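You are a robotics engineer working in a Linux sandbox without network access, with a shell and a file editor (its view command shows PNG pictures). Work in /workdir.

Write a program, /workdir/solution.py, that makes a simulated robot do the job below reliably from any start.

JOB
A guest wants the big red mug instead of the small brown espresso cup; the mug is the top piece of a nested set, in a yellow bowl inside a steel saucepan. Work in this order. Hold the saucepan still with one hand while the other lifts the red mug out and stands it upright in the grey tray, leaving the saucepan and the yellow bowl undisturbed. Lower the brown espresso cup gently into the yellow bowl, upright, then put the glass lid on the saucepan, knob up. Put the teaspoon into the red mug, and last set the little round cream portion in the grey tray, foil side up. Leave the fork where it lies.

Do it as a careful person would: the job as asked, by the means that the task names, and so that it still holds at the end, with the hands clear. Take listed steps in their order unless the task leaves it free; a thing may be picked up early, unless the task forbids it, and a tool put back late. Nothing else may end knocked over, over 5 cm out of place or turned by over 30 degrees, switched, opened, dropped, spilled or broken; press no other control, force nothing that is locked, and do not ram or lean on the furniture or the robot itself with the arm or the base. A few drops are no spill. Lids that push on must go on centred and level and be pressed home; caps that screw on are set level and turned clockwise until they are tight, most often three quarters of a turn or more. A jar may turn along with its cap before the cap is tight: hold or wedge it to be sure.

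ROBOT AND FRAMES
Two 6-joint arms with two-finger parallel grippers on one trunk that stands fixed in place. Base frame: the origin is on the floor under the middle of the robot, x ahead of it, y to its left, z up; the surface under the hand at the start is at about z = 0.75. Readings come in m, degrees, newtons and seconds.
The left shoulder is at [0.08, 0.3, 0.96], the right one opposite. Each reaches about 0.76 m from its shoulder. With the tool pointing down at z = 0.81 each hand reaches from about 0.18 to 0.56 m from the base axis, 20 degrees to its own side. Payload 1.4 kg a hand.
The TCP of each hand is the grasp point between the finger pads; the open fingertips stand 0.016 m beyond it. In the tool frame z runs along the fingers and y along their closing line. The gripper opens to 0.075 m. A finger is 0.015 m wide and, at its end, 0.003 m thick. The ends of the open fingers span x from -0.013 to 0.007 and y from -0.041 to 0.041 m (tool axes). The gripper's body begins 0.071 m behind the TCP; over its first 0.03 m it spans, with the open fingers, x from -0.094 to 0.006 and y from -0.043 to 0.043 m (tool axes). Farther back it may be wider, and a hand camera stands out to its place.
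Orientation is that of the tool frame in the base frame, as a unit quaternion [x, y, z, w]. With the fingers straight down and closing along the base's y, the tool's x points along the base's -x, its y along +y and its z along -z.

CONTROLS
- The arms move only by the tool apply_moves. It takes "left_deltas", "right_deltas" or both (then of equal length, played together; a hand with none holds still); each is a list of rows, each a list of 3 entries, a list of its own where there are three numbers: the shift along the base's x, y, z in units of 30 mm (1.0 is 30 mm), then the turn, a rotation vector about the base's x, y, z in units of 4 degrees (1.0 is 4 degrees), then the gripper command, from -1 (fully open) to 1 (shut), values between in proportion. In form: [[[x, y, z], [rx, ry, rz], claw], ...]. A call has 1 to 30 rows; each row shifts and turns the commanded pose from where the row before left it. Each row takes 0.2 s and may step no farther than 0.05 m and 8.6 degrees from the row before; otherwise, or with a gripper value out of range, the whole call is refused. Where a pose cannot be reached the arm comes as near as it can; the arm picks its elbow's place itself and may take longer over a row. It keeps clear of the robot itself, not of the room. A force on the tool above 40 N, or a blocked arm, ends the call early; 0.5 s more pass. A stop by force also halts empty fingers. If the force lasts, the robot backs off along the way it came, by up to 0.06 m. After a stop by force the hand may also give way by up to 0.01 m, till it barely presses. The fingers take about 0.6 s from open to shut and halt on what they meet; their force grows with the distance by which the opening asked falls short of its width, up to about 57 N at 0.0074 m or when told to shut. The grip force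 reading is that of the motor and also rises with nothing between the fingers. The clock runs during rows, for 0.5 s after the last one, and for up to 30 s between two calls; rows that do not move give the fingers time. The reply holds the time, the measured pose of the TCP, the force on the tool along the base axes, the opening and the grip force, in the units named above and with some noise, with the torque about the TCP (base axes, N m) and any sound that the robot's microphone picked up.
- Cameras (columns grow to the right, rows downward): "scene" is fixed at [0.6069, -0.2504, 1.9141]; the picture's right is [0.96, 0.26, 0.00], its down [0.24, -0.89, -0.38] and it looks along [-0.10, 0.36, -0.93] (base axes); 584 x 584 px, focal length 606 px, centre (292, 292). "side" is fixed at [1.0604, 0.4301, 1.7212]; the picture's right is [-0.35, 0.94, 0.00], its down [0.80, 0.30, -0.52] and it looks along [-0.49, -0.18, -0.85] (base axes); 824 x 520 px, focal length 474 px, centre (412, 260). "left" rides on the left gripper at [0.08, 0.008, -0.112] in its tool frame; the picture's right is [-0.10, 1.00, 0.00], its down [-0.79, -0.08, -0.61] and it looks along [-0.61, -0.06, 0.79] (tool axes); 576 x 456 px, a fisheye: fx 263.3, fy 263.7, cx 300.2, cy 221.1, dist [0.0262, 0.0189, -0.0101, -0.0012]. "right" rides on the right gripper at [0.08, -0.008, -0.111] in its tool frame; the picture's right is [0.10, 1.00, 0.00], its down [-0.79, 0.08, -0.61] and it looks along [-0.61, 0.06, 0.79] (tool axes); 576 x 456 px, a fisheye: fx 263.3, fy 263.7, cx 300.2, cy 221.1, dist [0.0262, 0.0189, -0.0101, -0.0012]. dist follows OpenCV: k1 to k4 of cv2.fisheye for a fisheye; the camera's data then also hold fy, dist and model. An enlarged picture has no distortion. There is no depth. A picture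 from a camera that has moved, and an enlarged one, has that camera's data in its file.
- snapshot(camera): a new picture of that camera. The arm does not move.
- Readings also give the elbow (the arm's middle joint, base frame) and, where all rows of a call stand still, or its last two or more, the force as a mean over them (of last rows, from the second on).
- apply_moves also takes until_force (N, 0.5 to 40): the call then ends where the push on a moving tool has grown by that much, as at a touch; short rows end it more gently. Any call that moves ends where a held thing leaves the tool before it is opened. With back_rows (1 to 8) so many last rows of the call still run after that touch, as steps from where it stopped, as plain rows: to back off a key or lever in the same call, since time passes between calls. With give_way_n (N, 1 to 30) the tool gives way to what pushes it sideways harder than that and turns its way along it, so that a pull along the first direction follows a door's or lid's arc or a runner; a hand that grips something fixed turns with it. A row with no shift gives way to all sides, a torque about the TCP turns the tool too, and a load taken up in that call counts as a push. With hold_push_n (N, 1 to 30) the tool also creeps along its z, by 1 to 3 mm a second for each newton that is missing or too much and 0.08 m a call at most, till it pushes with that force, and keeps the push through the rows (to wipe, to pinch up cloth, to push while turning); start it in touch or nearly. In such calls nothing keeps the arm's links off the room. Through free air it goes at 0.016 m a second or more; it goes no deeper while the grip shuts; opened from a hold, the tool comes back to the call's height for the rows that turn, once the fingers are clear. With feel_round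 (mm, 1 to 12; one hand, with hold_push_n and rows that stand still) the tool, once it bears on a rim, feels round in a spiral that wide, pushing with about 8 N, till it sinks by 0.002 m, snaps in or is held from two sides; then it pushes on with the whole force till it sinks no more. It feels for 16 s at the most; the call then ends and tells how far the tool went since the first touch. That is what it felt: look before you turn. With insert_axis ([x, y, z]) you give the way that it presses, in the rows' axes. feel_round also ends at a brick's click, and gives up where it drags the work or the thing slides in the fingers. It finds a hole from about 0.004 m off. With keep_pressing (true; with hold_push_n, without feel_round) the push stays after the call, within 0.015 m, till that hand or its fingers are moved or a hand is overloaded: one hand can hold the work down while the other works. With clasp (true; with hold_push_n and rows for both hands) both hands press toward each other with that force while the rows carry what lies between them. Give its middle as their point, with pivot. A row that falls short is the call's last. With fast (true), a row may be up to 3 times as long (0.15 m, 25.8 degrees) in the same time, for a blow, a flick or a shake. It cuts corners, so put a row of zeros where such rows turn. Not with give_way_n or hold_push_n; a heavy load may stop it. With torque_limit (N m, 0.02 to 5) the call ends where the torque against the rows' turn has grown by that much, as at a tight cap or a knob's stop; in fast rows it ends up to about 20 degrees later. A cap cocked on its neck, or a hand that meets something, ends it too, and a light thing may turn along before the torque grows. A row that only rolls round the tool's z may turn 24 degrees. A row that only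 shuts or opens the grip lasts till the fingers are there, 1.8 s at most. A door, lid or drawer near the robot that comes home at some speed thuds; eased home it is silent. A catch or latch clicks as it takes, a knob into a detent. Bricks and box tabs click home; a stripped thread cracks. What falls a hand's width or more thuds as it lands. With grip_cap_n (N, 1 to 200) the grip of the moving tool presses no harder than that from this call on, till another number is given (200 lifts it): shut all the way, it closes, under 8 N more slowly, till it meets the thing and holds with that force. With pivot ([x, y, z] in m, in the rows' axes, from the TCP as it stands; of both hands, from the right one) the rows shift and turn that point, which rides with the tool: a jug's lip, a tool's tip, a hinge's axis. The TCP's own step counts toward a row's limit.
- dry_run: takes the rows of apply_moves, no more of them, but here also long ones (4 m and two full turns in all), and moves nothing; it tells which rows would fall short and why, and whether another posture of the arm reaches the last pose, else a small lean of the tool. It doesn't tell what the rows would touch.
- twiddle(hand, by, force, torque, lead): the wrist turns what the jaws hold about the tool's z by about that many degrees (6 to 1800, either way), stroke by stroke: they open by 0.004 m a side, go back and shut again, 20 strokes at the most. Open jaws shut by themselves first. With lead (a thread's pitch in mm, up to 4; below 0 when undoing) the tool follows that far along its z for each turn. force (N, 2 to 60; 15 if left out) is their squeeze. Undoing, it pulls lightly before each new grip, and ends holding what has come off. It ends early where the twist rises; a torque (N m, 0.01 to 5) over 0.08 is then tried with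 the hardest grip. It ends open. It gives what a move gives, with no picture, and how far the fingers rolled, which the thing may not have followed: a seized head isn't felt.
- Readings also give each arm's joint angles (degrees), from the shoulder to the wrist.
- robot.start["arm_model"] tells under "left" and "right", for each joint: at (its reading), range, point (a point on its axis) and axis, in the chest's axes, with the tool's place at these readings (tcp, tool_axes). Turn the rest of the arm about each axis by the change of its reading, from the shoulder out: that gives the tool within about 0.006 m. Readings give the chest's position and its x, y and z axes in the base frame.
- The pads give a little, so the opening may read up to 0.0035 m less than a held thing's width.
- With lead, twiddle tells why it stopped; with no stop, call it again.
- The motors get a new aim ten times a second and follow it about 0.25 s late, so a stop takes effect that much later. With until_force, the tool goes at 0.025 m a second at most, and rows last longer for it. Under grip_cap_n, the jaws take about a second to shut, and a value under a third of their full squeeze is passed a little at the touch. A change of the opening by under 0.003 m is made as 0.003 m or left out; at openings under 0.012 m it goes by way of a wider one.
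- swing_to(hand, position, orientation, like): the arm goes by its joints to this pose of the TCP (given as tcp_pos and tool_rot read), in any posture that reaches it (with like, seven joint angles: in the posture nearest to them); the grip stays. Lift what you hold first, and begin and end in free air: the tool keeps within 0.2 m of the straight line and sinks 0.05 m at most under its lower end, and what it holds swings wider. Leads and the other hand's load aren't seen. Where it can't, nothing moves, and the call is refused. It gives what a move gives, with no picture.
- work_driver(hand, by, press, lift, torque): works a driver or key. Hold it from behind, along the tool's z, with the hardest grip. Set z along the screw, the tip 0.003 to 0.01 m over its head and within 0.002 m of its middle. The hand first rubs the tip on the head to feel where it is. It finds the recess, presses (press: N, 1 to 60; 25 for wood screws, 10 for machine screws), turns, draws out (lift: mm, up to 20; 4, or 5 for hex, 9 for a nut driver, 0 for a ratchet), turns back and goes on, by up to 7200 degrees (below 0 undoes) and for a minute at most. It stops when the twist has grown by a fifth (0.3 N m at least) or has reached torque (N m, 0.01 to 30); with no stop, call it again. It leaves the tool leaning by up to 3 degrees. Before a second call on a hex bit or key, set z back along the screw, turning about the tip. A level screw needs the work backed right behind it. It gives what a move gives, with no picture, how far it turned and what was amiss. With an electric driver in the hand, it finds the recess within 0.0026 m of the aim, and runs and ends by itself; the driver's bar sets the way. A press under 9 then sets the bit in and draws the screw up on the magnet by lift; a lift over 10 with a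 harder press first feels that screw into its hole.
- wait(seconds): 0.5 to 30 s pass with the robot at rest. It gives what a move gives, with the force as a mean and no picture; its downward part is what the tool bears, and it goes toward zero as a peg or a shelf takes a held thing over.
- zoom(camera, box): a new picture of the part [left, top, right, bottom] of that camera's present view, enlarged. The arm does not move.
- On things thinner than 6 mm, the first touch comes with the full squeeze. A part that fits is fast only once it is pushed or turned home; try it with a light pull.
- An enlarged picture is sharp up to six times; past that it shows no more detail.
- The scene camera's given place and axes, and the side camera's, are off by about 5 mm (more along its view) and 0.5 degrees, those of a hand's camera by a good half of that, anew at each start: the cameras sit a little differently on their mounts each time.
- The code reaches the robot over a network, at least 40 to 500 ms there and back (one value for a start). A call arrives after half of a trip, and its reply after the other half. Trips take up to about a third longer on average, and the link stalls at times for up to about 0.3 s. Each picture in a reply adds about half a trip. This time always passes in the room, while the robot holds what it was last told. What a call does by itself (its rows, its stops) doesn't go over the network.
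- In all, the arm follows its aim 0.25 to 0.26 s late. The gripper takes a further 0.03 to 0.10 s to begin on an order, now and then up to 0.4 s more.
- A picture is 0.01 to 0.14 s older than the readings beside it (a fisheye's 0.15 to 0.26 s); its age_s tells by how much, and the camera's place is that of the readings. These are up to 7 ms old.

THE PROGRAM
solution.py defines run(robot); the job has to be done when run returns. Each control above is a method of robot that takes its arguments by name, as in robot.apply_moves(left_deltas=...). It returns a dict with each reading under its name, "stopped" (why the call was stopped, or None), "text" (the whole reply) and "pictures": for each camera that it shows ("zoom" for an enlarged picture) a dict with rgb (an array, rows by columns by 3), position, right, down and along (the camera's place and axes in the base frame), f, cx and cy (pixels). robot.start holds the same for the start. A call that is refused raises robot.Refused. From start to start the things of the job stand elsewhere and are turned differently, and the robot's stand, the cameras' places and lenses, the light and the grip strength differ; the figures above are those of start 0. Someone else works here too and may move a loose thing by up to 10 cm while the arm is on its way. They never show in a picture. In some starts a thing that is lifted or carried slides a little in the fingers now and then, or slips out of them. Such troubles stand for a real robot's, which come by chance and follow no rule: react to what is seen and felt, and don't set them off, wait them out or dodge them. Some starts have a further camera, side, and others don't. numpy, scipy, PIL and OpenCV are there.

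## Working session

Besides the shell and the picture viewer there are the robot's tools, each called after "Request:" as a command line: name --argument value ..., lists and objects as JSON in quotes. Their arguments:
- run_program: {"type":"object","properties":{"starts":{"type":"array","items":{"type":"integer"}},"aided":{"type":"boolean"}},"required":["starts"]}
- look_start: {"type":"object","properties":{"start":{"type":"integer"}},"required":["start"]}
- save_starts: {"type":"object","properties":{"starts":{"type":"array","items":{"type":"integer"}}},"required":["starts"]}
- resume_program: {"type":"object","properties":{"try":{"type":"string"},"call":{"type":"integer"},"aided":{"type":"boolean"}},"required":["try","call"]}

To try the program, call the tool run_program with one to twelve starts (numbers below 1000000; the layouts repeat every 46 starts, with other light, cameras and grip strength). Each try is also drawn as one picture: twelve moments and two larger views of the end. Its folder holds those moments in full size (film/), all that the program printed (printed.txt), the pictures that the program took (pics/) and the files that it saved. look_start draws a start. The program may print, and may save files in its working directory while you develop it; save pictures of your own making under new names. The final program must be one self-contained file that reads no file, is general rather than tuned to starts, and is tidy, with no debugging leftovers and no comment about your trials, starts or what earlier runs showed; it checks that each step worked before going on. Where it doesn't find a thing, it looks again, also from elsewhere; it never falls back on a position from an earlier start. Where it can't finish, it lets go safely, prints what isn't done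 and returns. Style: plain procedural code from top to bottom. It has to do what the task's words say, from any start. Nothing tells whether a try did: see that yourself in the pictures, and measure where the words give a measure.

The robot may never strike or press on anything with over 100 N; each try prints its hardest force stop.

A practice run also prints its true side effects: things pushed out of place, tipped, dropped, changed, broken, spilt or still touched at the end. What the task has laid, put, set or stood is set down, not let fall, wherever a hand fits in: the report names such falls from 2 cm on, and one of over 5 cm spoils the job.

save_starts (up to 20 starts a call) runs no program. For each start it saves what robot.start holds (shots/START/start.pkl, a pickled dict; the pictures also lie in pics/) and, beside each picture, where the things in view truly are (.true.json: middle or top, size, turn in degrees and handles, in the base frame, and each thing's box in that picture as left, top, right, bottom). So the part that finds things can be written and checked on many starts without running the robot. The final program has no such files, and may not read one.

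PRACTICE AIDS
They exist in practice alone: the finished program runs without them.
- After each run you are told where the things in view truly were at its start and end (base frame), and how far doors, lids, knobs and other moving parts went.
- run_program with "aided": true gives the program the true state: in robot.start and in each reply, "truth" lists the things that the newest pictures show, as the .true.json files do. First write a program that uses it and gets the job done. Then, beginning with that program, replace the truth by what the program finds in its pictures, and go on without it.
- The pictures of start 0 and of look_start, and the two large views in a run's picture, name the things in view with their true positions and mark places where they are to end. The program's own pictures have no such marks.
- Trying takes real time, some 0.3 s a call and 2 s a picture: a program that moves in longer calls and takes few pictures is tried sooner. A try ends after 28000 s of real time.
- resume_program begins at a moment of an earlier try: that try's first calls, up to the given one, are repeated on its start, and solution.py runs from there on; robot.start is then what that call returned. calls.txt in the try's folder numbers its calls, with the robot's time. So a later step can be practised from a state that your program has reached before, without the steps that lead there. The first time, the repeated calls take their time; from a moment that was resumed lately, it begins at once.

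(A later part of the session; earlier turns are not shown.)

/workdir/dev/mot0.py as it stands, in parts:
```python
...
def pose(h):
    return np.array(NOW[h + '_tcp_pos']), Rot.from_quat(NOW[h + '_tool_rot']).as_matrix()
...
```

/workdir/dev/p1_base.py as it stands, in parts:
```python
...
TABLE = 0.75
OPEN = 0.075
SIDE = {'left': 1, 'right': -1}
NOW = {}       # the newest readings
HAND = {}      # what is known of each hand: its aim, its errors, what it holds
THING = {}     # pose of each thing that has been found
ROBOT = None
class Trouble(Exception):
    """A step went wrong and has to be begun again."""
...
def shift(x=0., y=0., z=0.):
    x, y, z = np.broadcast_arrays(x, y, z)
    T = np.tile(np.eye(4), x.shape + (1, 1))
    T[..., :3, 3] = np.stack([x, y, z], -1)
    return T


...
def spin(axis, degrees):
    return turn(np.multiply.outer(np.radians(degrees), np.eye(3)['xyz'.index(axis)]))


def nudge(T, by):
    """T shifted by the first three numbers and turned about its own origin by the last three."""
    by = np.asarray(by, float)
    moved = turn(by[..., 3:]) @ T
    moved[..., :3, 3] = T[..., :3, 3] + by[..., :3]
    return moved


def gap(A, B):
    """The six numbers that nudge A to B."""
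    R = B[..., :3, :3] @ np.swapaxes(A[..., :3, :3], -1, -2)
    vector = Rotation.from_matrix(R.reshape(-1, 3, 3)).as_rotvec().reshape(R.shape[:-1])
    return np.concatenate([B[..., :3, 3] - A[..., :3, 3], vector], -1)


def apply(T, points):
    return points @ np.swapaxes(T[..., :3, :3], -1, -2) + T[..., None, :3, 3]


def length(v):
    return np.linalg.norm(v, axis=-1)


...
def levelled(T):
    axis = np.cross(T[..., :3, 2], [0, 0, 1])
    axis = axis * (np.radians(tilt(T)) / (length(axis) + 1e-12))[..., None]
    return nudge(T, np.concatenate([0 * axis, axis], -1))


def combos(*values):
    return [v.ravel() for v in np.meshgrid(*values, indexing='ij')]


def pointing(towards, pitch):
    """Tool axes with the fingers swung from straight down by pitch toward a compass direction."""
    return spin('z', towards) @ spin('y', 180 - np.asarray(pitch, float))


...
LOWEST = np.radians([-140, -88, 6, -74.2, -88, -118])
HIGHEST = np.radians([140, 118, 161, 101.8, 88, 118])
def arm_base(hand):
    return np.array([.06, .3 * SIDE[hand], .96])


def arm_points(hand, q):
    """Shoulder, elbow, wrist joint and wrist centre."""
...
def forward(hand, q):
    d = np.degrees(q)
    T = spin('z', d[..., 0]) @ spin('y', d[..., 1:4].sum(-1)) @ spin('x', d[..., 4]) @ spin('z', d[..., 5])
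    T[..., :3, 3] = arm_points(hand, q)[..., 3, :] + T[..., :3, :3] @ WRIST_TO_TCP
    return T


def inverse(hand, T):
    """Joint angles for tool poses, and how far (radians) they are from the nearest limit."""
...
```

View /workdir/dev/g1.png

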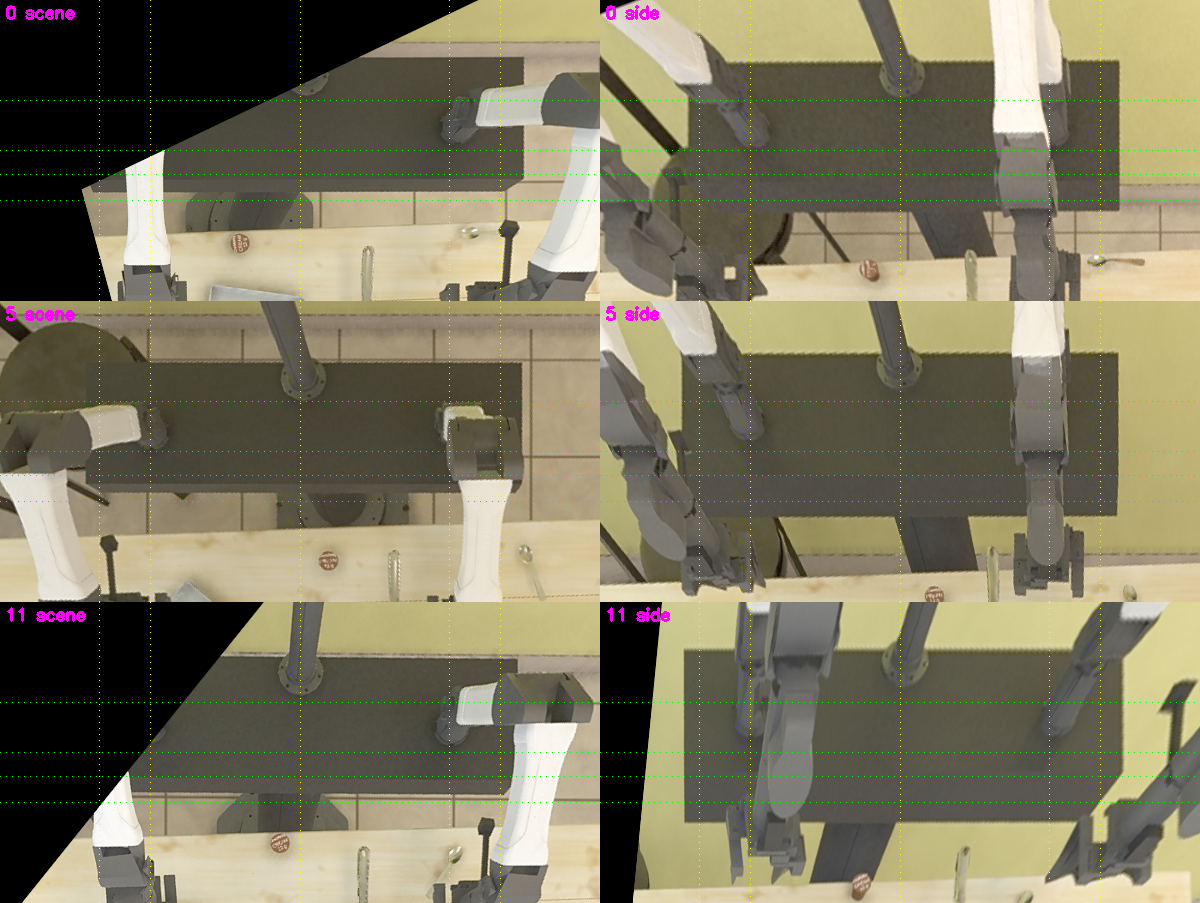

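```bash
cd /workdir; cat > dev/p2_move.py <<'E'


# ---------------------------------------------------------------- moving
# The joints are soft and stick, so the aim leads each joint by its friction and by the sag of the load.

SOFTNESS = np.array([0, 1 / 80, 1 / 80, 1 / 40, 0, 0])    # radians per N m


def call(control, **arguments):
    reply = getattr(ROBOT, control)(**arguments)
    NOW.update(reply)
    dbg_call(control, arguments, reply)  # DBG
    return reply


def reading(hand):
    T = shift(*NOW[hand + '_tcp_pos'])
    T[:3, :3] = Rotation.from_quat(NOW[hand + '_tool_rot']).as_matrix()
    return T


def tool(hand):
    """The tool's pose, corrected by what its camera has shown."""
    return shift(z=HAND[hand]['rise']) @ reading(hand) @ HAND[hand]['twist']


def as_read(hand, T):
    return shift(z=-HAND[hand]['rise']) @ T @ HAND[hand]['twist'].T


def opening(hand):
    return NOW[hand + '_gripper_width']


def wake(hand):
    HAND[hand] = dict(aim=reading(hand), bias=np.zeros(6), way=np.zeros(6), claw=-1., load=0.,
                      rise=0., twist=np.eye(4), mount=np.zeros(6), holds=None, grip=None)


def lead(hand, q, way, load):
    """How far each joint's aim must lie beyond the angle that it is to reach."""
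    out = length(arm_points(hand, q)[..., :2] - arm_base(hand)[:2])
    reach = length(forward(hand, q)[..., :2, 3] - arm_base(hand)[:2])
    friction = np.radians([.17, .3, .25, .17, .25, .22]) + np.multiply.outer(reach, np.radians([0, .65, 0, 0, 0, 0]))
    lever = np.zeros_like(q)
    lever[..., 1:4] = reach[..., None] - out[..., :3]
    return friction * way - SOFTNESS * lever * np.asarray(load)[..., None]


def drive(hand, path, free=True, load=None, **options):
    """Play a path, one pose a row. In free air the error that is left goes into the next aim."""
    h = HAND[hand]
    wanted = as_read(hand, path)
    q = np.clip(inverse(hand, wanted)[0], LOWEST, HIGHEST)
    last = inverse(hand, reading(hand))[0]
    ways = []
    for k in range(len(q)):
        ahead = q[min(k + 1, len(q) - 1)] - last
        moving = np.abs(ahead) > 8e-4
        h['way'] = np.where(moving, np.sign(ahead), h['way'])
        last = np.where(moving, q[k], last)
        ways.append(h['way'])
    loads = np.linspace(h['load'], h['load'] if load is None else load, len(q) + 1)[1:]
    h['load'] = loads[-1]
    biased = np.clip(inverse(hand, nudge(wanted, h['bias']))[0], LOWEST, HIGHEST)
    rows = []
    for aim in forward(hand, np.clip(biased + lead(hand, q, np.array(ways), loads), LOWEST, HIGHEST)):
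        step = gap(h['aim'], aim)
        parts = int(max(length(step[:3]) / .048, length(step[3:]) / .145)) + 1
        rows += [[(step[:3] / parts / .03).tolist(), (np.degrees(step[3:]) / parts / 4).tolist(), h['claw']]] * parts
        h['aim'] = aim
    for first in range(0, len(rows), 30):
        reply = call('apply_moves', **{hand + '_deltas': rows[first:first + 30]}, **options)
        if reply['stopped'] or any('out of reach' in key for key in reply):
            h.update(aim=reading(hand), bias=np.zeros(6))
            if reply['stopped']:
                h['way'] = np.zeros(6)
                raise Trouble(reply['stopped'])
            h['aim'] = forward(hand, inverse(hand, reading(hand))[0] + lead(hand, q[-1], h['way'], h['load']))
            return
    miss = gap(reading(hand), forward(hand, q[-1]))
    dbg_drive(hand, len(rows), miss, free)  # DBG
    if free:
        h['bias'] = np.clip(h['bias'] + miss, [-.03] * 3 + [-.08] * 3, [.03] * 3 + [.08] * 3)


def eased(distance, angle, step):
    """Fractions of a move, row by row, that begin and end slowly."""
    rows = int(np.ceil(1.4 * max(distance / step, angle / (4 * step)))) + 1
    return .5 - .5 * np.cos(np.pi * np.arange(1, rows + 1) / rows)


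def line(start, end, step):
    whole = gap(start, end)
    return nudge(start, np.outer(eased(length(whole[:3]), length(whole[3:]), step), whole))


def settle(hand, target, within):
    for _ in range(4):
        miss = gap(tool(hand), target)
        if length(miss[:3]) < within and length(miss[3:]) < 15 * within:
            return
        drive(hand, line(tool(hand), target, .006))


def glide(hand, target, step=.012, within=.002):
    """Go straight to a pose through free air."""
    drive(hand, line(tool(hand), target, step))
    settle(hand, target, within)


def set_jaws(hand, width, force=200):
    h = HAND[hand]
    h['claw'] = float(np.clip(1 - 2 * width / OPEN, -1, 1))
    call('apply_moves', **{hand + '_deltas': [[[0, 0, 0], [0, 0, 0], h['claw']]]}, grip_cap_n=force)
    dbg('jaws', hand, width, opening(hand), NOW[hand + '_grasp_force'])  # DBG
E
cat > dev/p4_plan.py <<'E'


# ---------------------------------------------------------------- planning
# Each thing's frame has its origin under its axis and its x along its handle.
# For keeping clear, a thing is a few upright walls: from, to, radius of the ring, half thickness, height.

TRAY_CORNERS = [(.098, .108), (-.098, .108), (-.098, -.108), (.098, -.108)]
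WALLS = {
    'pan': [((0, 0), (0, 0), .086, .004, .093), ((.09, 0), (.245, 0), 0, .012, .097)],
    'mug': [((0, 0), (0, 0), .037, .003, .095), ((.045, 0), (.07, 0), 0, .008, .085)],
    'cup': [((0, 0), (0, 0), .029, .002, .06), ((.035, 0), (.052, 0), 0, .005, .055)],
    'lid': [((0, 0), (0, 0), 0, .021, .058), ((0, 0), (0, 0), 0, .09, .012), ((0, 0), (0, 0), 0, .05, .026)],
    'cream': [((0, 0), (0, 0), 0, .021, .019)],
    'spoon': [((-.06, 0), (.055, 0), 0, .012, .009)],
    'tray': [(TRAY_CORNERS[k - 1], TRAY_CORNERS[k], 0, .005, .028) for k in range(4)],
}


def ring(radius, z, count=48, x=0.):
    a = np.arange(count) * 2 * np.pi / count
    return np.c_[x + radius * np.cos(a), radius * np.sin(a), np.full(count, z)]


OUTLINE = {
    'mug': np.r_[ring(.039, 0, 8), [(.078, 0, .035), (.06, 0, .02)]],
    'cup': np.r_[ring(.024, 0, 8), ring(.031, .035, 8), [(.057, 0, .035)]],
    'lid': ring(.09, 0, 16),
    'cream': ring(.02, 0, 8),
    'spoon': np.array([(.064, 0, .007), (.04, .013, .005), (.04, -.013, .005), (0, 0, .005)]),
}


def hand_balls(width):
    """Centres (tool frame) and radii of balls that fill the hand, the fingertips first."""
    y = width / 2
    finger = [(-.003, y + .002, .011, .004), (-.002, y + .005, -.012, .006), (-.024, y + .005, -.012, .006),
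              (-.002, y + .012, -.04, .01), (-.05, y + .012, -.04, .01),
              (-.004, y + .018, -.064, .013), (-.082, y + .018, -.064, .013),
              (-.017, .021, -.09, .026), (-.07, .021, -.09, .026)]
    rest = [(-.044, 0, -.135, .035), (-.044, 0, -.18, .042), (.04, 0, -.115, .01), (.08, 0, -.112, .018)]
    balls = np.array([(x, side * y, z, r) for x, y, z, r in finger for side in (1, -1)] + rest)
    return balls[:, :3], balls[:, 3]


def room(points, radii, skip=()):
    """Least distance of each set of balls from the platform and the things (skip names things or single walls)."""
    x, y, z = np.moveaxis(points, -1, 0)
    apart = [(np.maximum(x - .175, np.abs(y) - .425), z - .89)]
    for name, T in THING.items():
        for k, (a, b, radius, thick, height) in enumerate(WALLS.get(name, [])):
            if name in skip or (name, k) in skip:
                continue
            a, b = apply(T, np.array([(*a, height), (*b, height)]))
            dx, dy = b[:2] - a[:2]
            along = np.clip(((x - a[0]) * dx + (y - a[1]) * dy) / (dx * dx + dy * dy + 1e-12), 0, 1)
            across = np.abs(np.hypot(x - a[0] - along * dx, y - a[1] - along * dy) - radius) - thick
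            apart.append((across, z - max(a[2], b[2])))
    distance = np.min([np.where((across > 0) & (above > 0), np.hypot(across, above), np.maximum(across, above))
                       for across, above in apart], 0)
    return (distance - radii).min(-1)


def hand_room(hand, tools, width, skip=()):
    """Least distance of hand and forearm from the things, the table and the other hand."""
    centres, radii = hand_balls(width)
    arm = arm_points(hand, inverse(hand, tools)[0])
    points = np.concatenate([apply(tools, centres), arm[..., 2:3, :], arm[..., 1:3, :].mean(-2, keepdims=True)], -2)
    radii = np.r_[radii, .04, .04]
    other = 'left' if hand == 'right' else 'right'
    least = np.minimum(room(points, radii, skip), (points[..., 6:, 2] - radii[6:]).min(-1) - TABLE)
    if HAND[other]['holds']:
        centres, sizes = hand_balls(opening(other))
        between = length(points[..., None, :] - apply(tool(other), centres)) - sizes - radii[:, None]
        least = np.minimum(least, between.min((-1, -2)) - .015)
    return least


def merit(hand, tools, width, skip=(), lift=.05):
    """From 0 to 1 as tool poses lie farther from obstacles and joint limits; -9 where they cannot be used."""
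    spare = np.minimum(inverse(hand, tools)[1], inverse(hand, shift(z=lift) @ tools)[1])
    usable = spare > 0
    space = np.zeros(spare.shape)
    space[usable] = hand_room(hand, tools[usable], width, skip)
    value = np.minimum(np.tanh(np.abs(space) / .015), np.tanh(np.abs(spare) / .15))
    return np.where(usable & (space > 0), value, -9.)


def pick_and_place(hand, name, grips, grip_cost, width, goals, goal_cost, lift):
    """The grip (tool pose in the thing's frame) that best suits both the pick and some goal, and its value."""
    picks = merit(hand, THING[name] @ grips, width, [(name, 0)], min(lift, .08)) - grip_cost
    good = np.argsort(-picks)[:min(150, (picks > -5).sum())]
    if not len(good):
        return None, -9.
    places = merit(hand, goals[:, None] @ grips[good], width, [name], lift) - goal_cost[:, None]
    total = picks[good] + places.max(0)
    return grips[good[total.argmax()]], total.max()


def crossing(hand, start, end, upright):
    """Path between two raised poses along which the joints turn evenly and a held thing stays upright."""
    q0, q1 = np.clip(inverse(hand, np.array([start, end]))[0], LOWEST, HIGHEST)
    sweep = length(gap(start, end)[:3]) + .1 * abs(q1[0] - q0[0])
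    part = eased(sweep, .8 * np.abs(q1 - q0).max(), .02 if upright is not None else .03)
    path = forward(hand, q0 + np.outer(part, q1 - q0))
    path[:, 2, 3] = start[2, 3] + part * (end[2, 3] - start[2, 3])
    if upright is not None:
        carried = path @ np.linalg.inv(upright)
        path = nudge(path, gap(carried, levelled(carried)) * (np.minimum(4 * part * (1 - part) * 3, 1))[:, None])
    return path


def travel(hand, target, within=.003):
    """Go up as far as needed, across and down to a pose."""
    h = HAND[hand]
    name, start = h['holds'], tool(hand)
    skip = [name] if name else []
    for height in np.arange(min(start[2, 3], target[2, 3]), 1.08, .015):
        high = [shift(z=max(0., height - T[2, 3])) @ T for T in (start, target)]
        across = crossing(hand, *high, h['grip'] if name and name != 'spoon' else None)
        fine = np.concatenate([across, nudge(across[:-1], gap(across[:-1], across[1:]) / 2), high[:1]])
        space = min(hand_room(hand, fine, opening(hand), skip).min(), fine[:, 2, 3].min() - TABLE - .03)
        if name:
            points = apply(fine @ np.linalg.inv(h['grip']), OUTLINE[name])
            space = min(space, room(points, 0, skip).min(), points[..., 2].min() - TABLE)
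        if space > .024:
            break
    dbg('travel', hand, 'height %.3f space %.3f' % (height, space))  # DBG
    up = line(start, high[0], .02)[:None if high[0][2, 3] > start[2, 3] else 0]
    drive(hand, np.concatenate([up, across]))
    if high[1][2, 3] > target[2, 3]:
        drive(hand, line(high[1], target, .02))
    settle(hand, target, within)


def park(hand):
    """Swing the arm out to its side, clear of the table and of the fixed cameras' view."""
    place = shift(*(arm_base(hand) + [.03, .36 * SIDE[hand], .02])) @ pointing(85 * SIDE[hand], 30)
    if length(gap(tool(hand), place)[:3]) > .05:
        travel(hand, place, within=.03)


def backed(T, back, up):
    """A tool pose drawn back along the fingers and raised."""
    return shift(z=up) @ T @ shift(z=-back)
E
cat > dev/dbg.py <<'E'


import pickle as _pickle, time as _time
np.set_printoptions(precision=3, suppress=True, linewidth=200)
_LOG = []
_N = [0]
_TRUTH = {}
_NAMES = {'saucepan': 'pan', 'red mug': 'mug', 'yellow bowl': 'bowl', 'spoon tray': 'tray', 'espresso cup': 'cup',
          'saucepan lid': 'lid', 'teaspoon': 'spoon', 'cream portion': 'cream', 'fork': 'fork'}
def dbg(*a):
    print('[%d %.0fs]' % (_N[0], NOW.get('time', 0)), *a)
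def dbg_truth(reply):
    for t in reply.get('truth', []):
        n = _NAMES[t['name']]
        off = {'pan': (-.083, -.0485), 'mug': (-.0195, -.0475), 'cup': (-.013, -.03)}.get(n, (0, -t['size'][2] / 2))
        T = shift(*t['centre']) @ spin('z', t['yaw'])
        if n == 'mug' and 4 < t['tilt'] < 10: T = T @ spin('y', t['tilt'])
        _TRUTH[n] = T @ shift(off[0], 0, off[1])
def dbg_call(control, arguments, reply):
    _N[0] += 1
    dbg_truth(reply)
    extra = [l for l in reply['text'].split('\n') if l and not l.startswith(('left_', 'right_', 'chest', 'time', 'stops so far', 'truth')) and 'allow a turn' not in l]
    if control == 'apply_moves' and (extra or reply['stopped']): dbg('!!', reply['stopped'], [e[:250] for e in extra])
def dbg_drive(hand, n, miss, free):
    h = HAND[hand]; T = reading(hand); q = inverse(hand, T)[0]
    dq = np.degrees(inverse(hand, h['aim'])[0] - q)
    _LOG.append(dict(kind='drive', hand=hand, n=n, miss=miss, free=free, q=q, dq=dq, way=h['way'].copy(), load=h['load'], holds=h['holds'], F=NOW[hand + '_ft_force']))
    if VERBOSE: dbg(' drive', hand[0], n, 'at', np.round(tool(hand)[:3, 3], 4), 'miss', np.round(miss[:3] * 1e3, 1), np.round(np.degrees(miss[3:]), 1), 'bias', np.round(h['bias'][:3] * 1e3), 'F', NOW[hand + '_ft_force'], '' if free else 'contact')
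def dbg_keep(kind, **k):
    import copy
    _LOG.append(dict(kind=kind, call=_N[0], truth=copy.deepcopy(_TRUTH), THING=copy.deepcopy(THING), HAND=copy.deepcopy(HAND), NOW={a: b for a, b in NOW.items() if a.startswith(('left_', 'right_'))}, **copy.deepcopy(k)))
def dbg_end():
    _pickle.dump(_LOG, open('log.pkl', 'wb'))
VERBOSE = True
E
cat > dev/p5_grips.py <<'E'


# ---------------------------------------------------------------- grips and goals

def pan_grips():
    along, pitch = combos([.225, .21, .195], np.arange(-10, 41, 5))
    return shift(along, 0, .087) @ pointing(180, pitch), np.abs(pitch - 15) / 100 + (.225 - along) * 5


def mug_grips():
    """Pinches of the wall, away from the handle."""
    around, side, pitch = combos(np.arange(40, 321, 10), [90, -90], np.arange(30, 71, 5))
    grips = spin('z', around) @ shift(.037, 0, .084) @ pointing(side, pitch)
    return grips, np.abs(pitch - 40) / 100 + .2 * (np.abs(around - 180) > 120)


def cup_grips():
    """Across the body, with the handle clear of the jaws."""
    askew, flip, pitch = combos(np.arange(-50, 51, 10), [0, 180], np.arange(5, 51, 5))
    return shift(z=.046) @ pointing(askew + flip, pitch), np.abs(pitch - 20) / 100 + (askew / 90) ** 2


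def lid_grips():
    towards, pitch, short = combos(np.arange(0, 360, 5), np.arange(30, 71, 2), [0, .004, .008])
    return shift(z=.052) @ pointing(towards, pitch) @ shift(.003, 0, -short), np.abs(pitch - 40) / 200 + 40 * short


def cream_grips():
    towards, pitch = combos(np.arange(0, 360, 10), np.arange(-20, 41, 5))
    return shift(z=.003) @ pointing(towards, pitch) @ shift(.003, 0, -.016), np.abs(pitch - 10) / 100


def spoon_grips():
    """Near the handle's end, with the fingertips on the table."""
    towards, pitch = combos([0, 180], np.arange(-45, 46, 5))
    return shift(-.048, 0, 0) @ pointing(towards, pitch) @ shift(.003, 0, -.016), np.abs(pitch) / 100


def tray_spots(name, inset):
    x, y, yaw = combos(np.linspace(-1, 1, 5), np.linspace(-1, 1, 5), np.arange(0, 360, 15))
    spots = THING['tray'] @ shift(x * (.098 - inset), y * (.108 - inset), .003) @ spin('z', yaw)
    space = room(apply(spots, OUTLINE[name]), 0, [name])
    return spots[space > .012], np.exp(-space[space > .012] / .015)


def mug_goals():
    """In the tray, rather on the side of the hand that will bring the spoon."""
    spots, cost = tray_spots('mug', .06)
    return spots, cost + 5 * np.maximum(0, length(spots[:, :2, 3] - arm_base('left')[:2]) - .55)


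def spoon_goals():
    """Bowl down on the mug's floor, leaning a little."""
    towards, lean, roll = combos(np.arange(0, 360, 15), [0, 10, 20], np.arange(0, 360, 30))
    axis = THING['mug'] @ shift(z=.05) @ spin('z', towards) @ spin('y', 90 + lean)
    return axis @ shift(-.018, 0, 0) @ spin('x', roll) @ shift(z=-.005), lean / 100
E
cat > /tmp/t1.py <<'E'
import json,time
src=''.join(open('dev/'+f).read() for f in('p1_base.py','dbg.py','p2_move.py','p4_plan.py','p5_grips.py'))
exec(src)
import pickle
def desc(hand,T):
    q,sp=inverse(hand,T);return 'p%2.0f y%3.0f r%4.0f'%(180-np.degrees(q[1:4].sum()),*np.degrees(q[4:]))
for s in range(46):
    t0=time.time()
    S=pickle.load(open(f'shots/{s}/start.pkl','rb'));NOW.update(S);_TRUTH.clear()
    for c in('scene','side'): dbg_truth({'truth':json.load(open(f'shots/{s}/pics/000_{c}.true.json'))['things']})
    THING.clear();THING.update(_TRUTH);[wake(h) for h in SIDE]
    out=[]
    g,c=pan_grips();m=merit('left',THING['pan']@g,.05,[('pan',1)])-c;T=THING['pan']@g[m.argmax()];out.append('pan %.1f %s'%(m.max(),desc('left',T)))
    NOW['left_tcp_pos']=T[:3,3];NOW['left_tool_rot']=Rotation.from_matrix(T[:3,:3]).as_quat();NOW['left_gripper_width']=.02;HAND['left']['holds']='pan'
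    def go(hand,name,grips,w,goals,lift):
        g,v=pick_and_place(hand,name,*grips,w,*goals,lift)
        if v<-5: out.append(name+' NONE');return
        m=merit(hand,goals[0]@g,w,[name],lift)-goals[1];G=goals[0][m.argmax()]
        out.append('%s %.1f %s>%s'%(name,v,desc(hand,THING[name]@g),desc(hand,G@g)));THING[name]=G
    go('right','mug',mug_grips(),.03,mug_goals(),.08);HAND['left']['holds']=None
    yaw=np.arange(0,360,10)
    go('left','cup',cup_grips(),.075,(THING['pan']@shift(z=.008)@spin('z',yaw),0*yaw),.1)
    go('left','lid',lid_grips(),.075,(THING['pan']@shift(z=.085)@spin('z',yaw),0*yaw),.04)
    go('left','spoon',spoon_grips(),.03,spoon_goals(),.1)
    go('right','cream',cream_grips(),.06,tray_spots('cream',.045),.04)
    print(s,' | '.join(out),'%.1fs'%(time.time()-t0))
E
python3 /tmp/t1.py
```

```text
0 pan 1.0 p13 y -8 r -32 | mug 1.8 p50 y 11 r   4>p23 y-40 r -56 | cup 1.8 p 7 y-19 r -68>p20 y  4 r  11 | lid 1.2 p64 y -0 r  -0>p46 y 50 r  36 | spoon 1.7 p-4 y  3 r -38>p82 y-49 r  -6 | cream 1.4 p 8 y -6 r -35>p10 y  3 r  17 0.8s
1 pan 1.0 p14 y -5 r -20 | mug 1.3 p74 y-11 r  -9>p 3 y 70 r  87 | cup 1.7 p 9 y-24 r -69>p25 y  3 r   7 | lid 1.6 p62 y 10 r   5>p48 y-45 r -32 | spoon 1.7 p-3 y  4 r -46>p85 y-18 r  -2 | cream 1.0 p20 y  1 r   3>p-3 y-20 r -99 0.3s
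2 pan 1.0 p13 y -7 r -28 | mug 1.1 p61 y  9 r   1>p 6 y-55 r -83 | cup 1.6 p28 y 12 r  21>p29 y  7 r  12 | lid 1.7 p40 y  1 r   2>p34 y 23 r  30 | spoon 1.7 p-3 y -4 r  53>p81 y-56 r  -7 | cream 1.4 p 4 y -9 r -66>p-3 y 10 r 106 0.5s
3 pan 1.0 p13 y -8 r -32 | mug 1.6 p49 y 19 r  13>p20 y-41 r -62 | cup 1.8 p-1 y 20 r  94>p20 y  4 r  11 | lid 0.7 p68 y  4 r   1>p65 y 26 r  11 | spoon 1.7 p-3 y -4 r  52>p80 y-58 r  -8 | cream 1.4 p 4 y -9 r -66>p-3 y  9 r 110 0.5s
4 pan 1.0 p13 y -8 r -32 | mug 1.6 p50 y 11 r   4>p 7 y-45 r -80 | cup 1.8 p 9 y-18 r -64>p20 y  4 r  11 | lid 1.7 p60 y  3 r   1>p47 y 43 r  32 | spoon 1.1 p29 y -6 r -10>p21 y-53 r 105 | cream 1.1 p 0 y -0 r  -7>p 0 y  0 r  91 0.5s
5 pan 1.0 p14 y -6 r -24 | mug 1.1 p60 y  5 r  -2>p16 y-53 r -71 | cup 1.8 p 7 y 19 r  68>p20 y  2 r   6 | lid 1.7 p54 y  7 r   5>p35 y-44 r -45 | spoon 1.7 p-5 y -1 r   9>p84 y-33 r  -3 | cream 1.4 p 4 y -3 r -38>p 4 y  3 r  38 0.5s
6 pan 1.0 p13 y -8 r -32 | mug 1.6 p50 y 11 r   4>p11 y-44 r -74 | cup 1.8 p20 y -4 r -12>p20 y  4 r  11 | lid 1.4 p64 y  3 r   2>p51 y 45 r  30 | spoon 1.6 p 6 y 19 r-107>p69 y-20 r  -7 | cream 0.8 p33 y-14 r -20>p 5 y-35 r -82 0.4s
7 pan 1.0 p13 y -8 r -32 | mug 1.4 p50 y 11 r   4>p 7 y-45 r -80 | cup 1.8 p19 y  6 r  16>p20 y  4 r  11 | lid 1.1 p66 y  0 r   0>p37 y 59 r  48 | spoon 1.7 p 1 y-10 r  97>p58 y 71 r  30 | cream 1.4 p 1 y-10 r -85>p10 y  0 r   2 0.7s
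8 pan 0.9 p 9 y -5 r -27 | mug 1.5 p49 y 17 r   9>p 2 y-45 r -88 | cup 1.8 p12 y 16 r  52>p 8 y-18 r -66 | lid 1.6 p62 y  3 r   1>p44 y 49 r  38 | spoon 0.8 p20 y 22 r  46>p36 y 67 r-110 | cream 1.4 p10 y -3 r -16>p-2 y 10 r 101 0.8s
9 pan 1.0 p13 y -8 r -32 | mug 1.2 p49 y 19 r  13>p-2 y-45 r -93 | cup 1.8 p19 y  6 r  15>p20 y  4 r  11 | lid 1.7 p48 y  2 r   2>p25 y 43 r  56 | spoon 1.7 p-3 y  4 r -58>p81 y 56 r   8 | cream 1.4 p10 y -2 r -14>p10 y -2 r -14 0.7s
10 pan 1.0 p13 y -8 r -32 | mug 1.3 p49 y 19 r  13>p 3 y-45 r -86 | cup 1.8 p17 y 11 r  32>p20 y  0 r   1 | lid 1.7 p35 y-21 r -26>p27 y 31 r  45 | spoon 1.7 p 0 y -0 r -45>p71 y 58 r  16 | cream 1.4 p 9 y -3 r -20>p10 y -2 r -10 0.6s
11 pan 1.0 p13 y -8 r -32 | mug 0.9 p49 y 19 r  13>p11 y-44 r -74 | cup 1.8 p20 y  3 r  10>p20 y  0 r   1 | lid 1.4 p64 y -9 r  -4>p22 y-62 r -65 | spoon 1.7 p-4 y -2 r  26>p85 y 24 r   2 | cream 1.2 p 5 y -2 r -21>p 0 y  5 r  85 0.5s
12 pan 0.9 p 9 y -5 r -27 | mug 1.7 p49 y 17 r   9>p15 y-43 r -69 | cup 1.8 p 1 y-20 r -87>p 8 y-18 r -66 | lid 1.7 p38 y-14 r -17>p24 y 33 r  51 | spoon 1.4 p-4 y 25 r -79>p64 y 18 r   9 | cream 1.4 p 4 y  9 r  67>p10 y  1 r   8 0.7s
13 pan 1.0 p13 y -8 r -32 | mug 1.8 p50 y 11 r   4>p28 y-37 r -48 | cup 1.8 p 2 y-20 r -85>p20 y  4 r  11 | lid 1.7 p39 y -7 r  -9>p24 y 33 r  51 | spoon 1.7 p 0 y -0 r -87>p77 y-38 r  -8 | cream 1.4 p 5 y -1 r -15>p 4 y  3 r  32 0.7s
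14 pan 1.0 p13 y -8 r -32 | mug 1.2 p50 y 11 r   4>p44 y -9 r  -9 | cup 1.8 p25 y  5 r  10>p23 y  9 r  20 | lid 1.7 p60 y  7 r   4>p25 y 56 r  60 | spoon 1.7 p 0 y -0 r -86>p75 y 49 r  12 | cream 1.3 p 2 y -5 r -65>p 2 y  5 r  66 0.7s
15 pan 1.0 p13 y -8 r -32 | mug 1.3 p50 y 11 r   4>p12 y-44 r -73 | cup 1.8 p20 y  1 r   2>p20 y  4 r  11 | lid 1.6 p60 y -1 r  -1>p32 y 54 r  52 | spoon 1.7 p-1 y  5 r -74>p83 y 47 r   5 | cream 1.4 p 9 y -5 r -29>p-4 y  9 r 111 0.8s
16 pan 1.0 p13 y -8 r -32 | mug 1.1 p50 y 11 r   4>p 6 y-45 r -81 | cup 1.6 p 7 y-19 r -70>p20 y  0 r   1 | lid 1.6 p62 y -5 r  -3>p61 y 13 r   7 | spoon 1.7 p-5 y  2 r -21>p84 y-35 r  -4 | cream 0.6 p 5 y -1 r -13>p 5 y  0 r   0 0.4s
17 pan 1.0 p14 y -6 r -24 | mug 1.5 p60 y 15 r   5>p 6 y-55 r -82 | cup 1.8 p20 y  1 r   2>p 9 y-18 r -64 | lid 1.7 p48 y  4 r   4>p24 y 43 r  57 | spoon NONE | cream 1.4 p-0 y  5 r  94>p 5 y  1 r  17 0.5s
18 pan 1.0 p14 y -5 r -20 | mug 1.2 p70 y  1 r  -4>p28 y 61 r  59 | cup 1.7 p19 y-16 r -39>p25 y  3 r   7 | lid 1.7 p54 y  6 r   4>p37 y-43 r -42 | spoon 1.7 p-2 y  5 r -69>p82 y-49 r  -6 | cream 1.3 p 3 y -4 r -48>p-2 y  5 r 110 0.3s
19 pan 1.0 p14 y -6 r -24 | mug 1.4 p60 y  5 r  -2>p-2 y-55 r -93 | cup 1.8 p20 y  3 r   8>p19 y  6 r  16 | lid 1.7 p37 y-16 r -19>p24 y 33 r  51 | spoon NONE | cream 1.0 p 5 y -0 r  -2>p 2 y  4 r  63 0.4s
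20 pan 0.9 p 9 y -4 r -21 | mug 1.8 p55 y  5 r  -3>p32 y-41 r -46 | cup 1.8 p16 y 12 r  35>p17 y 10 r  29 | lid 1.4 p64 y  8 r   4>p38 y 56 r  47 | spoon 1.7 p 0 y -0 r -28>p49 y 75 r  40 | cream 1.4 p10 y -2 r  -9>p 4 y -9 r -66 0.6s
21 pan 1.0 p13 y -8 r -32 | mug 1.1 p50 y 11 r   4>p 1 y-45 r -88 | cup 1.8 p20 y  3 r   9>p20 y  0 r   1 | lid 1.7 p58 y -2 r  -1>p33 y-51 r -50 | spoon 1.7 p-4 y  4 r -45>p81 y-57 r  -8 | cream 1.4 p 8 y -5 r -32>p10 y -1 r  -4 0.6s
22 pan 1.0 p13 y -8 r -32 | mug 1.3 p50 y 11 r   4>p16 y-43 r -67 | cup 1.8 p19 y -6 r -16>p20 y  4 r  11 | lid 1.7 p40 y  6 r   7>p27 y 31 r  45 | spoon NONE | cream 1.4 p 4 y -3 r -30>p-2 y  5 r 108 0.6s
23 pan 1.0 p13 y -8 r -32 | mug 1.3 p50 y 11 r   4>p-0 y-45 r -90 | cup 1.8 p19 y -5 r -14>p20 y  0 r   1 | lid 0.7 p68 y  3 r   1>p39 y 61 r  47 | spoon 1.7 p 1 y 10 r -97>p80 y 12 r   2 | cream 1.4 p 9 y -3 r -19>p-2 y 10 r  99 0.8s
24 pan 1.0 p13 y -8 r -32 | mug 1.4 p50 y 11 r   4>p16 y-43 r -67 | cup 1.8 p17 y 11 r  33>p20 y  0 r   1 | lid 1.7 p39 y-10 r -12>p27 y 31 r  45 | spoon NONE | cream 1.4 p 1 y  5 r  73>p-2 y  5 r 108 0.6s
25 pan 1.0 p13 y -8 r -32 | mug 1.2 p50 y 11 r   4>p43 y-15 r -15 | cup 1.8 p 6 y 19 r  73>p20 y  4 r  11 | lid NONE | spoon 1.7 p-5 y -1 r  16>p85 y 21 r   2 | cream 1.3 p 0 y  5 r  87>p 3 y  4 r  59 0.6s
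26 pan 1.0 p13 y -7 r -28 | mug 1.2 p60 y -1 r  -6>p32 y-48 r -50 | cup 1.6 p21 y 21 r  43>p28 y 12 r  21 | lid 1.0 p66 y  4 r   2>p36 y-60 r -50 | spoon 1.7 p 0 y  5 r -93>p79 y 62 r   9 | cream 1.1 p25 y 25 r  42>p 6 y-35 r -80 0.3s
27 pan 1.0 p14 y -6 r -24 | mug 1.3 p60 y  5 r  -2>p11 y-54 r -76 | cup 1.8 p13 y-15 r -48>p19 y  6 r  16 | lid 1.4 p64 y  5 r   2>p22 y-62 r -65 | spoon 1.1 p-1 y 10 r  96>p74 y 52 r  13 | cream 1.1 p 0 y -0 r -11>p 0 y  0 r  73 0.4s
28 pan 1.0 p13 y -8 r -32 | mug 0.7 p50 y 11 r   4>p42 y 19 r  20 | cup 1.8 p 9 y 18 r  64>p20 y  0 r   1 | lid 1.7 p48 y  1 r   1>p25 y 43 r  56 | spoon 1.3 p-11 y 17 r -58>p90 y-33 r   0 | cream 0.2 p38 y-12 r -15>p-3 y 40 r  94 0.4s
29 pan 1.0 p13 y -8 r -32 | mug 1.3 p50 y 11 r   4>p10 y-44 r -76 | cup 1.8 p 3 y 20 r  82>p20 y  4 r  11 | lid 1.4 p62 y  1 r   1>p18 y 60 r  70 | spoon 1.7 p-1 y  5 r -80>p79 y 63 r  10 | cream 1.4 p 9 y -4 r -24>p10 y  1 r   4 0.7s
30 pan 1.0 p14 y -6 r -24 | mug 1.1 p60 y  5 r  -2>p52 y-20 r -15 | cup 1.6 p 0 y 20 r  89>p20 y  2 r   6 | lid 1.7 p58 y  4 r   3>p43 y-44 r -37 | spoon 1.7 p-5 y -2 r  25>p84 y 32 r   3 | cream 1.4 p 9 y -5 r -27>p 5 y  9 r  62 0.5s
31 pan 1.0 p13 y -8 r -32 | mug 1.7 p50 y 11 r   4>p12 y-44 r -73 | cup 1.6 p 6 y-19 r -72>p20 y  4 r  11 | lid 1.4 p64 y  3 r   2>p22 y-62 r -65 | spoon 1.7 p-4 y -4 r  44>p81 y 56 r   7 | cream 1.0 p 0 y -0 r-101>p 0 y  0 r  10 0.7s
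32 pan 0.9 p 9 y -5 r -27 | mug 1.7 p49 y 17 r   9>p31 y-35 r -44 | cup 1.8 p18 y  9 r  26>p 8 y-18 r -66 | lid 1.6 p60 y  1 r   1>p16 y 59 r  71 | spoon 0.5 p 2 y -4 r -63>p23 y 74 r-114 | cream 1.4 p 5 y  8 r  58>p 9 y  4 r  26 0.7s
33 pan 0.9 p 9 y -5 r -27 | mug 1.8 p49 y 17 r   9>p41 y-21 r -22 | cup 1.8 p11 y 17 r  55>p 8 y-18 r -66 | lid 1.2 p64 y -1 r  -1>p46 y 51 r  37 | spoon NONE | cream NONE 0.4s
34 pan 1.0 p13 y -8 r -32 | mug 1.3 p50 y 11 r   4>p 8 y-44 r -79 | cup 1.8 p17 y 10 r  29>p20 y  4 r  11 | lid 1.1 p64 y -2 r  -1>p41 y 54 r  43 | spoon 1.7 p-1 y -5 r  76>p73 y-72 r -16 | cream 1.4 p 8 y  5 r  32>p10 y  0 r   2 0.9s
35 pan 0.9 p 9 y -5 r -27 | mug 1.8 p49 y 17 r   9>p18 y-42 r -64 | cup 1.8 p19 y -5 r -13>p 8 y-18 r -66 | lid 1.7 p45 y -9 r  -8>p28 y 38 r  50 | spoon 1.7 p-1 y -5 r  82>p83 y 44 r   5 | cream 1.1 p21 y-28 r -51>p 4 y-35 r -83 0.5s
36 pan 1.0 p13 y -8 r -32 | mug 1.1 p49 y 19 r  13>p14 y-43 r -70 | cup 1.8 p20 y  1 r   4>p20 y  0 r   1 | lid NONE | spoon 1.7 p-2 y  5 r -71>p85 y 23 r   2 | cream 1.2 p 4 y -3 r -32>p 0 y  5 r  88 0.5s
37 pan 1.0 p13 y -8 r -32 | mug 1.2 p50 y 11 r   4>p45 y -3 r  -3 | cup 1.5 p15 y-26 r -59>p23 y-20 r -38 | lid 1.6 p62 y -1 r  -1>p42 y-51 r -41 | spoon 1.7 p 1 y 10 r -95>p77 y 38 r   8 | cream 1.3 p 0 y -5 r -88>p 0 y  5 r  84 0.6s
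38 pan 1.0 p13 y -8 r -32 | mug 1.3 p50 y 11 r   4>p27 y-37 r -49 | cup 1.8 p20 y -3 r  -9>p20 y  0 r   1 | lid 1.7 p60 y  2 r   1>p32 y 54 r  52 | spoon 1.7 p-4 y -3 r  37>p84 y-27 r  -3 | cream 1.3 p 9 y -4 r -26>p 9 y  4 r  22 0.6s
39 pan 1.0 p13 y -8 r -32 | mug 1.6 p50 y 11 r   4>p34 y-31 r -38 | cup 1.8 p19 y -6 r -17>p20 y  0 r   1 | lid 1.7 p44 y  1 r   1>p34 y-30 r -37 | spoon NONE | cream 1.4 p 5 y -1 r -10>p 3 y  4 r  54 0.6s
40 pan 1.0 p13 y -8 r -32 | mug 1.5 p49 y 19 r  13>p13 y-43 r -71 | cup 1.8 p14 y 15 r  46>p20 y  4 r  11 | lid 0.7 p68 y  7 r   3>p65 y 26 r  11 | spoon 1.0 p26 y-24 r -39>p32 y-62 r 107 | cream 1.1 p 4 y -2 r -27>p 0 y  5 r  87 0.4s
41 pan 1.0 p13 y -7 r -28 | mug 1.0 p60 y -1 r  -6>p51 y-25 r -19 | cup 1.6 p12 y-28 r -65>p29 y  7 r  12 | lid 1.7 p40 y -2 r  -3>p34 y 23 r  30 | spoon 1.7 p-4 y  3 r -40>p83 y 46 r   5 | cream 1.4 p 6 y  8 r  53>p 6 y  8 r  56 0.5s
42 pan 1.0 p13 y -8 r -32 | mug 1.2 p50 y 11 r   4>p39 y-24 r -26 | cup 1.8 p17 y 11 r  32>p20 y  4 r  11 | lid 0.7 p66 y  3 r   1>p63 y 26 r  12 | spoon 1.7 p 0 y  5 r -93>p85 y  5 r   0 | cream 1.0 p-9 y-39 r-103>p31 y-27 r -37 0.6s
43 pan 1.0 p13 y -8 r -32 | mug 1.4 p50 y 11 r   4>p 6 y-45 r -81 | cup 1.8 p17 y-10 r -29>p20 y  0 r   1 | lid 1.0 p66 y -4 r  -2>p63 y 26 r  12 | spoon 0.9 p40 y -0 r  -0>p34 y-43 r 110 | cream 1.4 p 2 y  5 r  67>p-1 y  5 r  98 0.7s
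44 pan 1.0 p13 y -8 r -32 | mug 1.1 p50 y 11 r   4>p19 y-42 r -63 | cup 1.8 p 0 y 20 r  89>p20 y  0 r   1 | lid 1.6 p62 y -6 r  -3>p18 y 60 r  69 | spoon 1.7 p-3 y  4 r -46>p84 y-35 r  -3 | cream 1.4 p 3 y -4 r -47>p 5 y  2 r  21 0.7s
45 pan 1.0 p13 y -8 r -32 | mug 1.6 p50 y 11 r   4>p38 y-25 r -28 | cup 1.8 p13 y-15 r -48>p19 y  7 r  20 | lid 1.6 p62 y -2 r  -1>p18 y 60 r  69 | spoon 1.7 p 0 y  5 r -91>p85 y-10 r  -1 | cream 1.0 p 0 y  0 r   0>p 0 y  0 r  46 0.7s
```

```bash
cd /workdir; python3 - <<'E'
s=open('dev/p4_plan.py').read()
s=s.replace("""    spare = np.minimum(inverse(hand, tools)[1], inverse(hand, shift(z=lift) @ tools)[1])
""","""    q, spare = inverse(hand, tools)
    spare = np.minimum(spare, inverse(hand, shift(z=lift) @ tools)[1])
""")
s=s.replace("""    return np.where(usable & (space > 0), value, -9.)""","""    return np.where(usable & (space > 0), value - .3 * q[..., 4] ** 2 - .06 * q[..., 5] ** 2, -9.)""")
s=s.replace("From 0 to 1 as tool poses lie farther from obstacles and joint limits; -9 where they cannot be used.","Up to 1 for tool poses with a straight wrist, far from obstacles and joint limits; -9 for useless ones.")
open('dev/p4_plan.py','w').write(s)
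E
cat > dev/x_dry.py <<'E'

def zoom_on(cam, X, size):
    p = ROBOT.start['pictures'][cam]; d = X - p['position']; z = d @ p['along']
    u, v, h = p['cx'] + p['f'] * (d @ p['right']) / z, p['cy'] + p['f'] * (d @ p['down']) / z, size / 2 * p['f'] / z
    H, W = p['rgb'].shape[:2]
    return call('zoom', camera=cam, box=[int(max(0, u - h)), int(max(0, v - h)), int(min(W, u + h)), int(min(H, v + h))])['pictures']['zoom']
def run(robot):
    global ROBOT
    ROBOT = robot; NOW.update(robot.start); dbg_truth(robot.start)
    for h in SIDE: wake(h)
    THING.update(_TRUTH)
    try:
        for h in SIDE: park(h)
        for c in ('scene', 'side'):
            if c in robot.start['pictures']: dbg_keep('survey', cam=c, pic=call('snapshot', camera=c)['pictures'][c])
        THING.update(_TRUTH)
        for n, size in dict(pan=.5, tray=.4, cup=.2, lid=.28, spoon=.22, cream=.18).items():
            dbg_keep('zoom', name=n, pic=zoom_on('scene', THING[n][:3, 3] + ([-.07, 0, .09] if n == 'pan' else 0), size))
        yaw = np.arange(0, 360, 10)
        jobs = [('left', 'pan', pan_grips(), .05), ('left', 'cup', cup_grips(), .075), ('left', 'lid', lid_grips(), .075), ('left', 'spoon', spoon_grips(), .03),
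                ('right', 'mug', mug_grips(), .03), ('right', 'cream', cream_grips(), .06)]
        for h, n, (g, c), w in jobs:
            if h == 'right' and n == 'mug': park('left')
            THING.update(_TRUTH)
            m = merit(h, THING[n] @ g, w, [(n, 1 if n == 'pan' else 0)]) - c
            G = g[m.argmax()]
            set_jaws(h, w)
            travel(h, backed(THING[n] @ G, .07, .035))
            dbg_keep('look', hand=h, name=n, pic=call('snapshot', camera=h)['pictures'][h])
            if length(gap(THING[n], _TRUTH[n])[:3]) > .01: dbg('MOVED', n); continue
            glide(h, backed(THING[n] @ G, .03, .02))
            dbg_keep('look', hand=h, name=n, pic=call('snapshot', camera=h)['pictures'][h])
        s, c = mug_goals(); G = mug_grips()[0][40]
        travel('right', shift(*THING['tray'][:3, 3] + [0, 0, .16]) @ pointing(20, 45))
        dbg_keep('look', hand='right', name='tray', pic=call('snapshot', camera='right')['pictures']['right'])
    finally:
        dbg_end()
E
cat > dev/build.py <<'E'
import sys,re
final='final' in sys.argv
parts=[a for a in sys.argv[1:] if a.endswith('.py')] or ['p3_see.py','p4_plan.py','p5_grips.py','p6_job.py']
s=''.join(open('/workdir/dev/'+f).read() for f in ['p1_base.py']+([] if final else ['dbg.py'])+['p2_move.py']+parts)
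if final: s=''.join(l for l in s.splitlines(True) if '# DBG' not in l)
open('/workdir/solution.py','w').write(s); compile(s,'solution.py','exec'); print(len(s.splitlines()),'lines')
E
python3 dev/build.py p4_plan.py p5_grips.py x_dry.py
```

```text
526 lines
```

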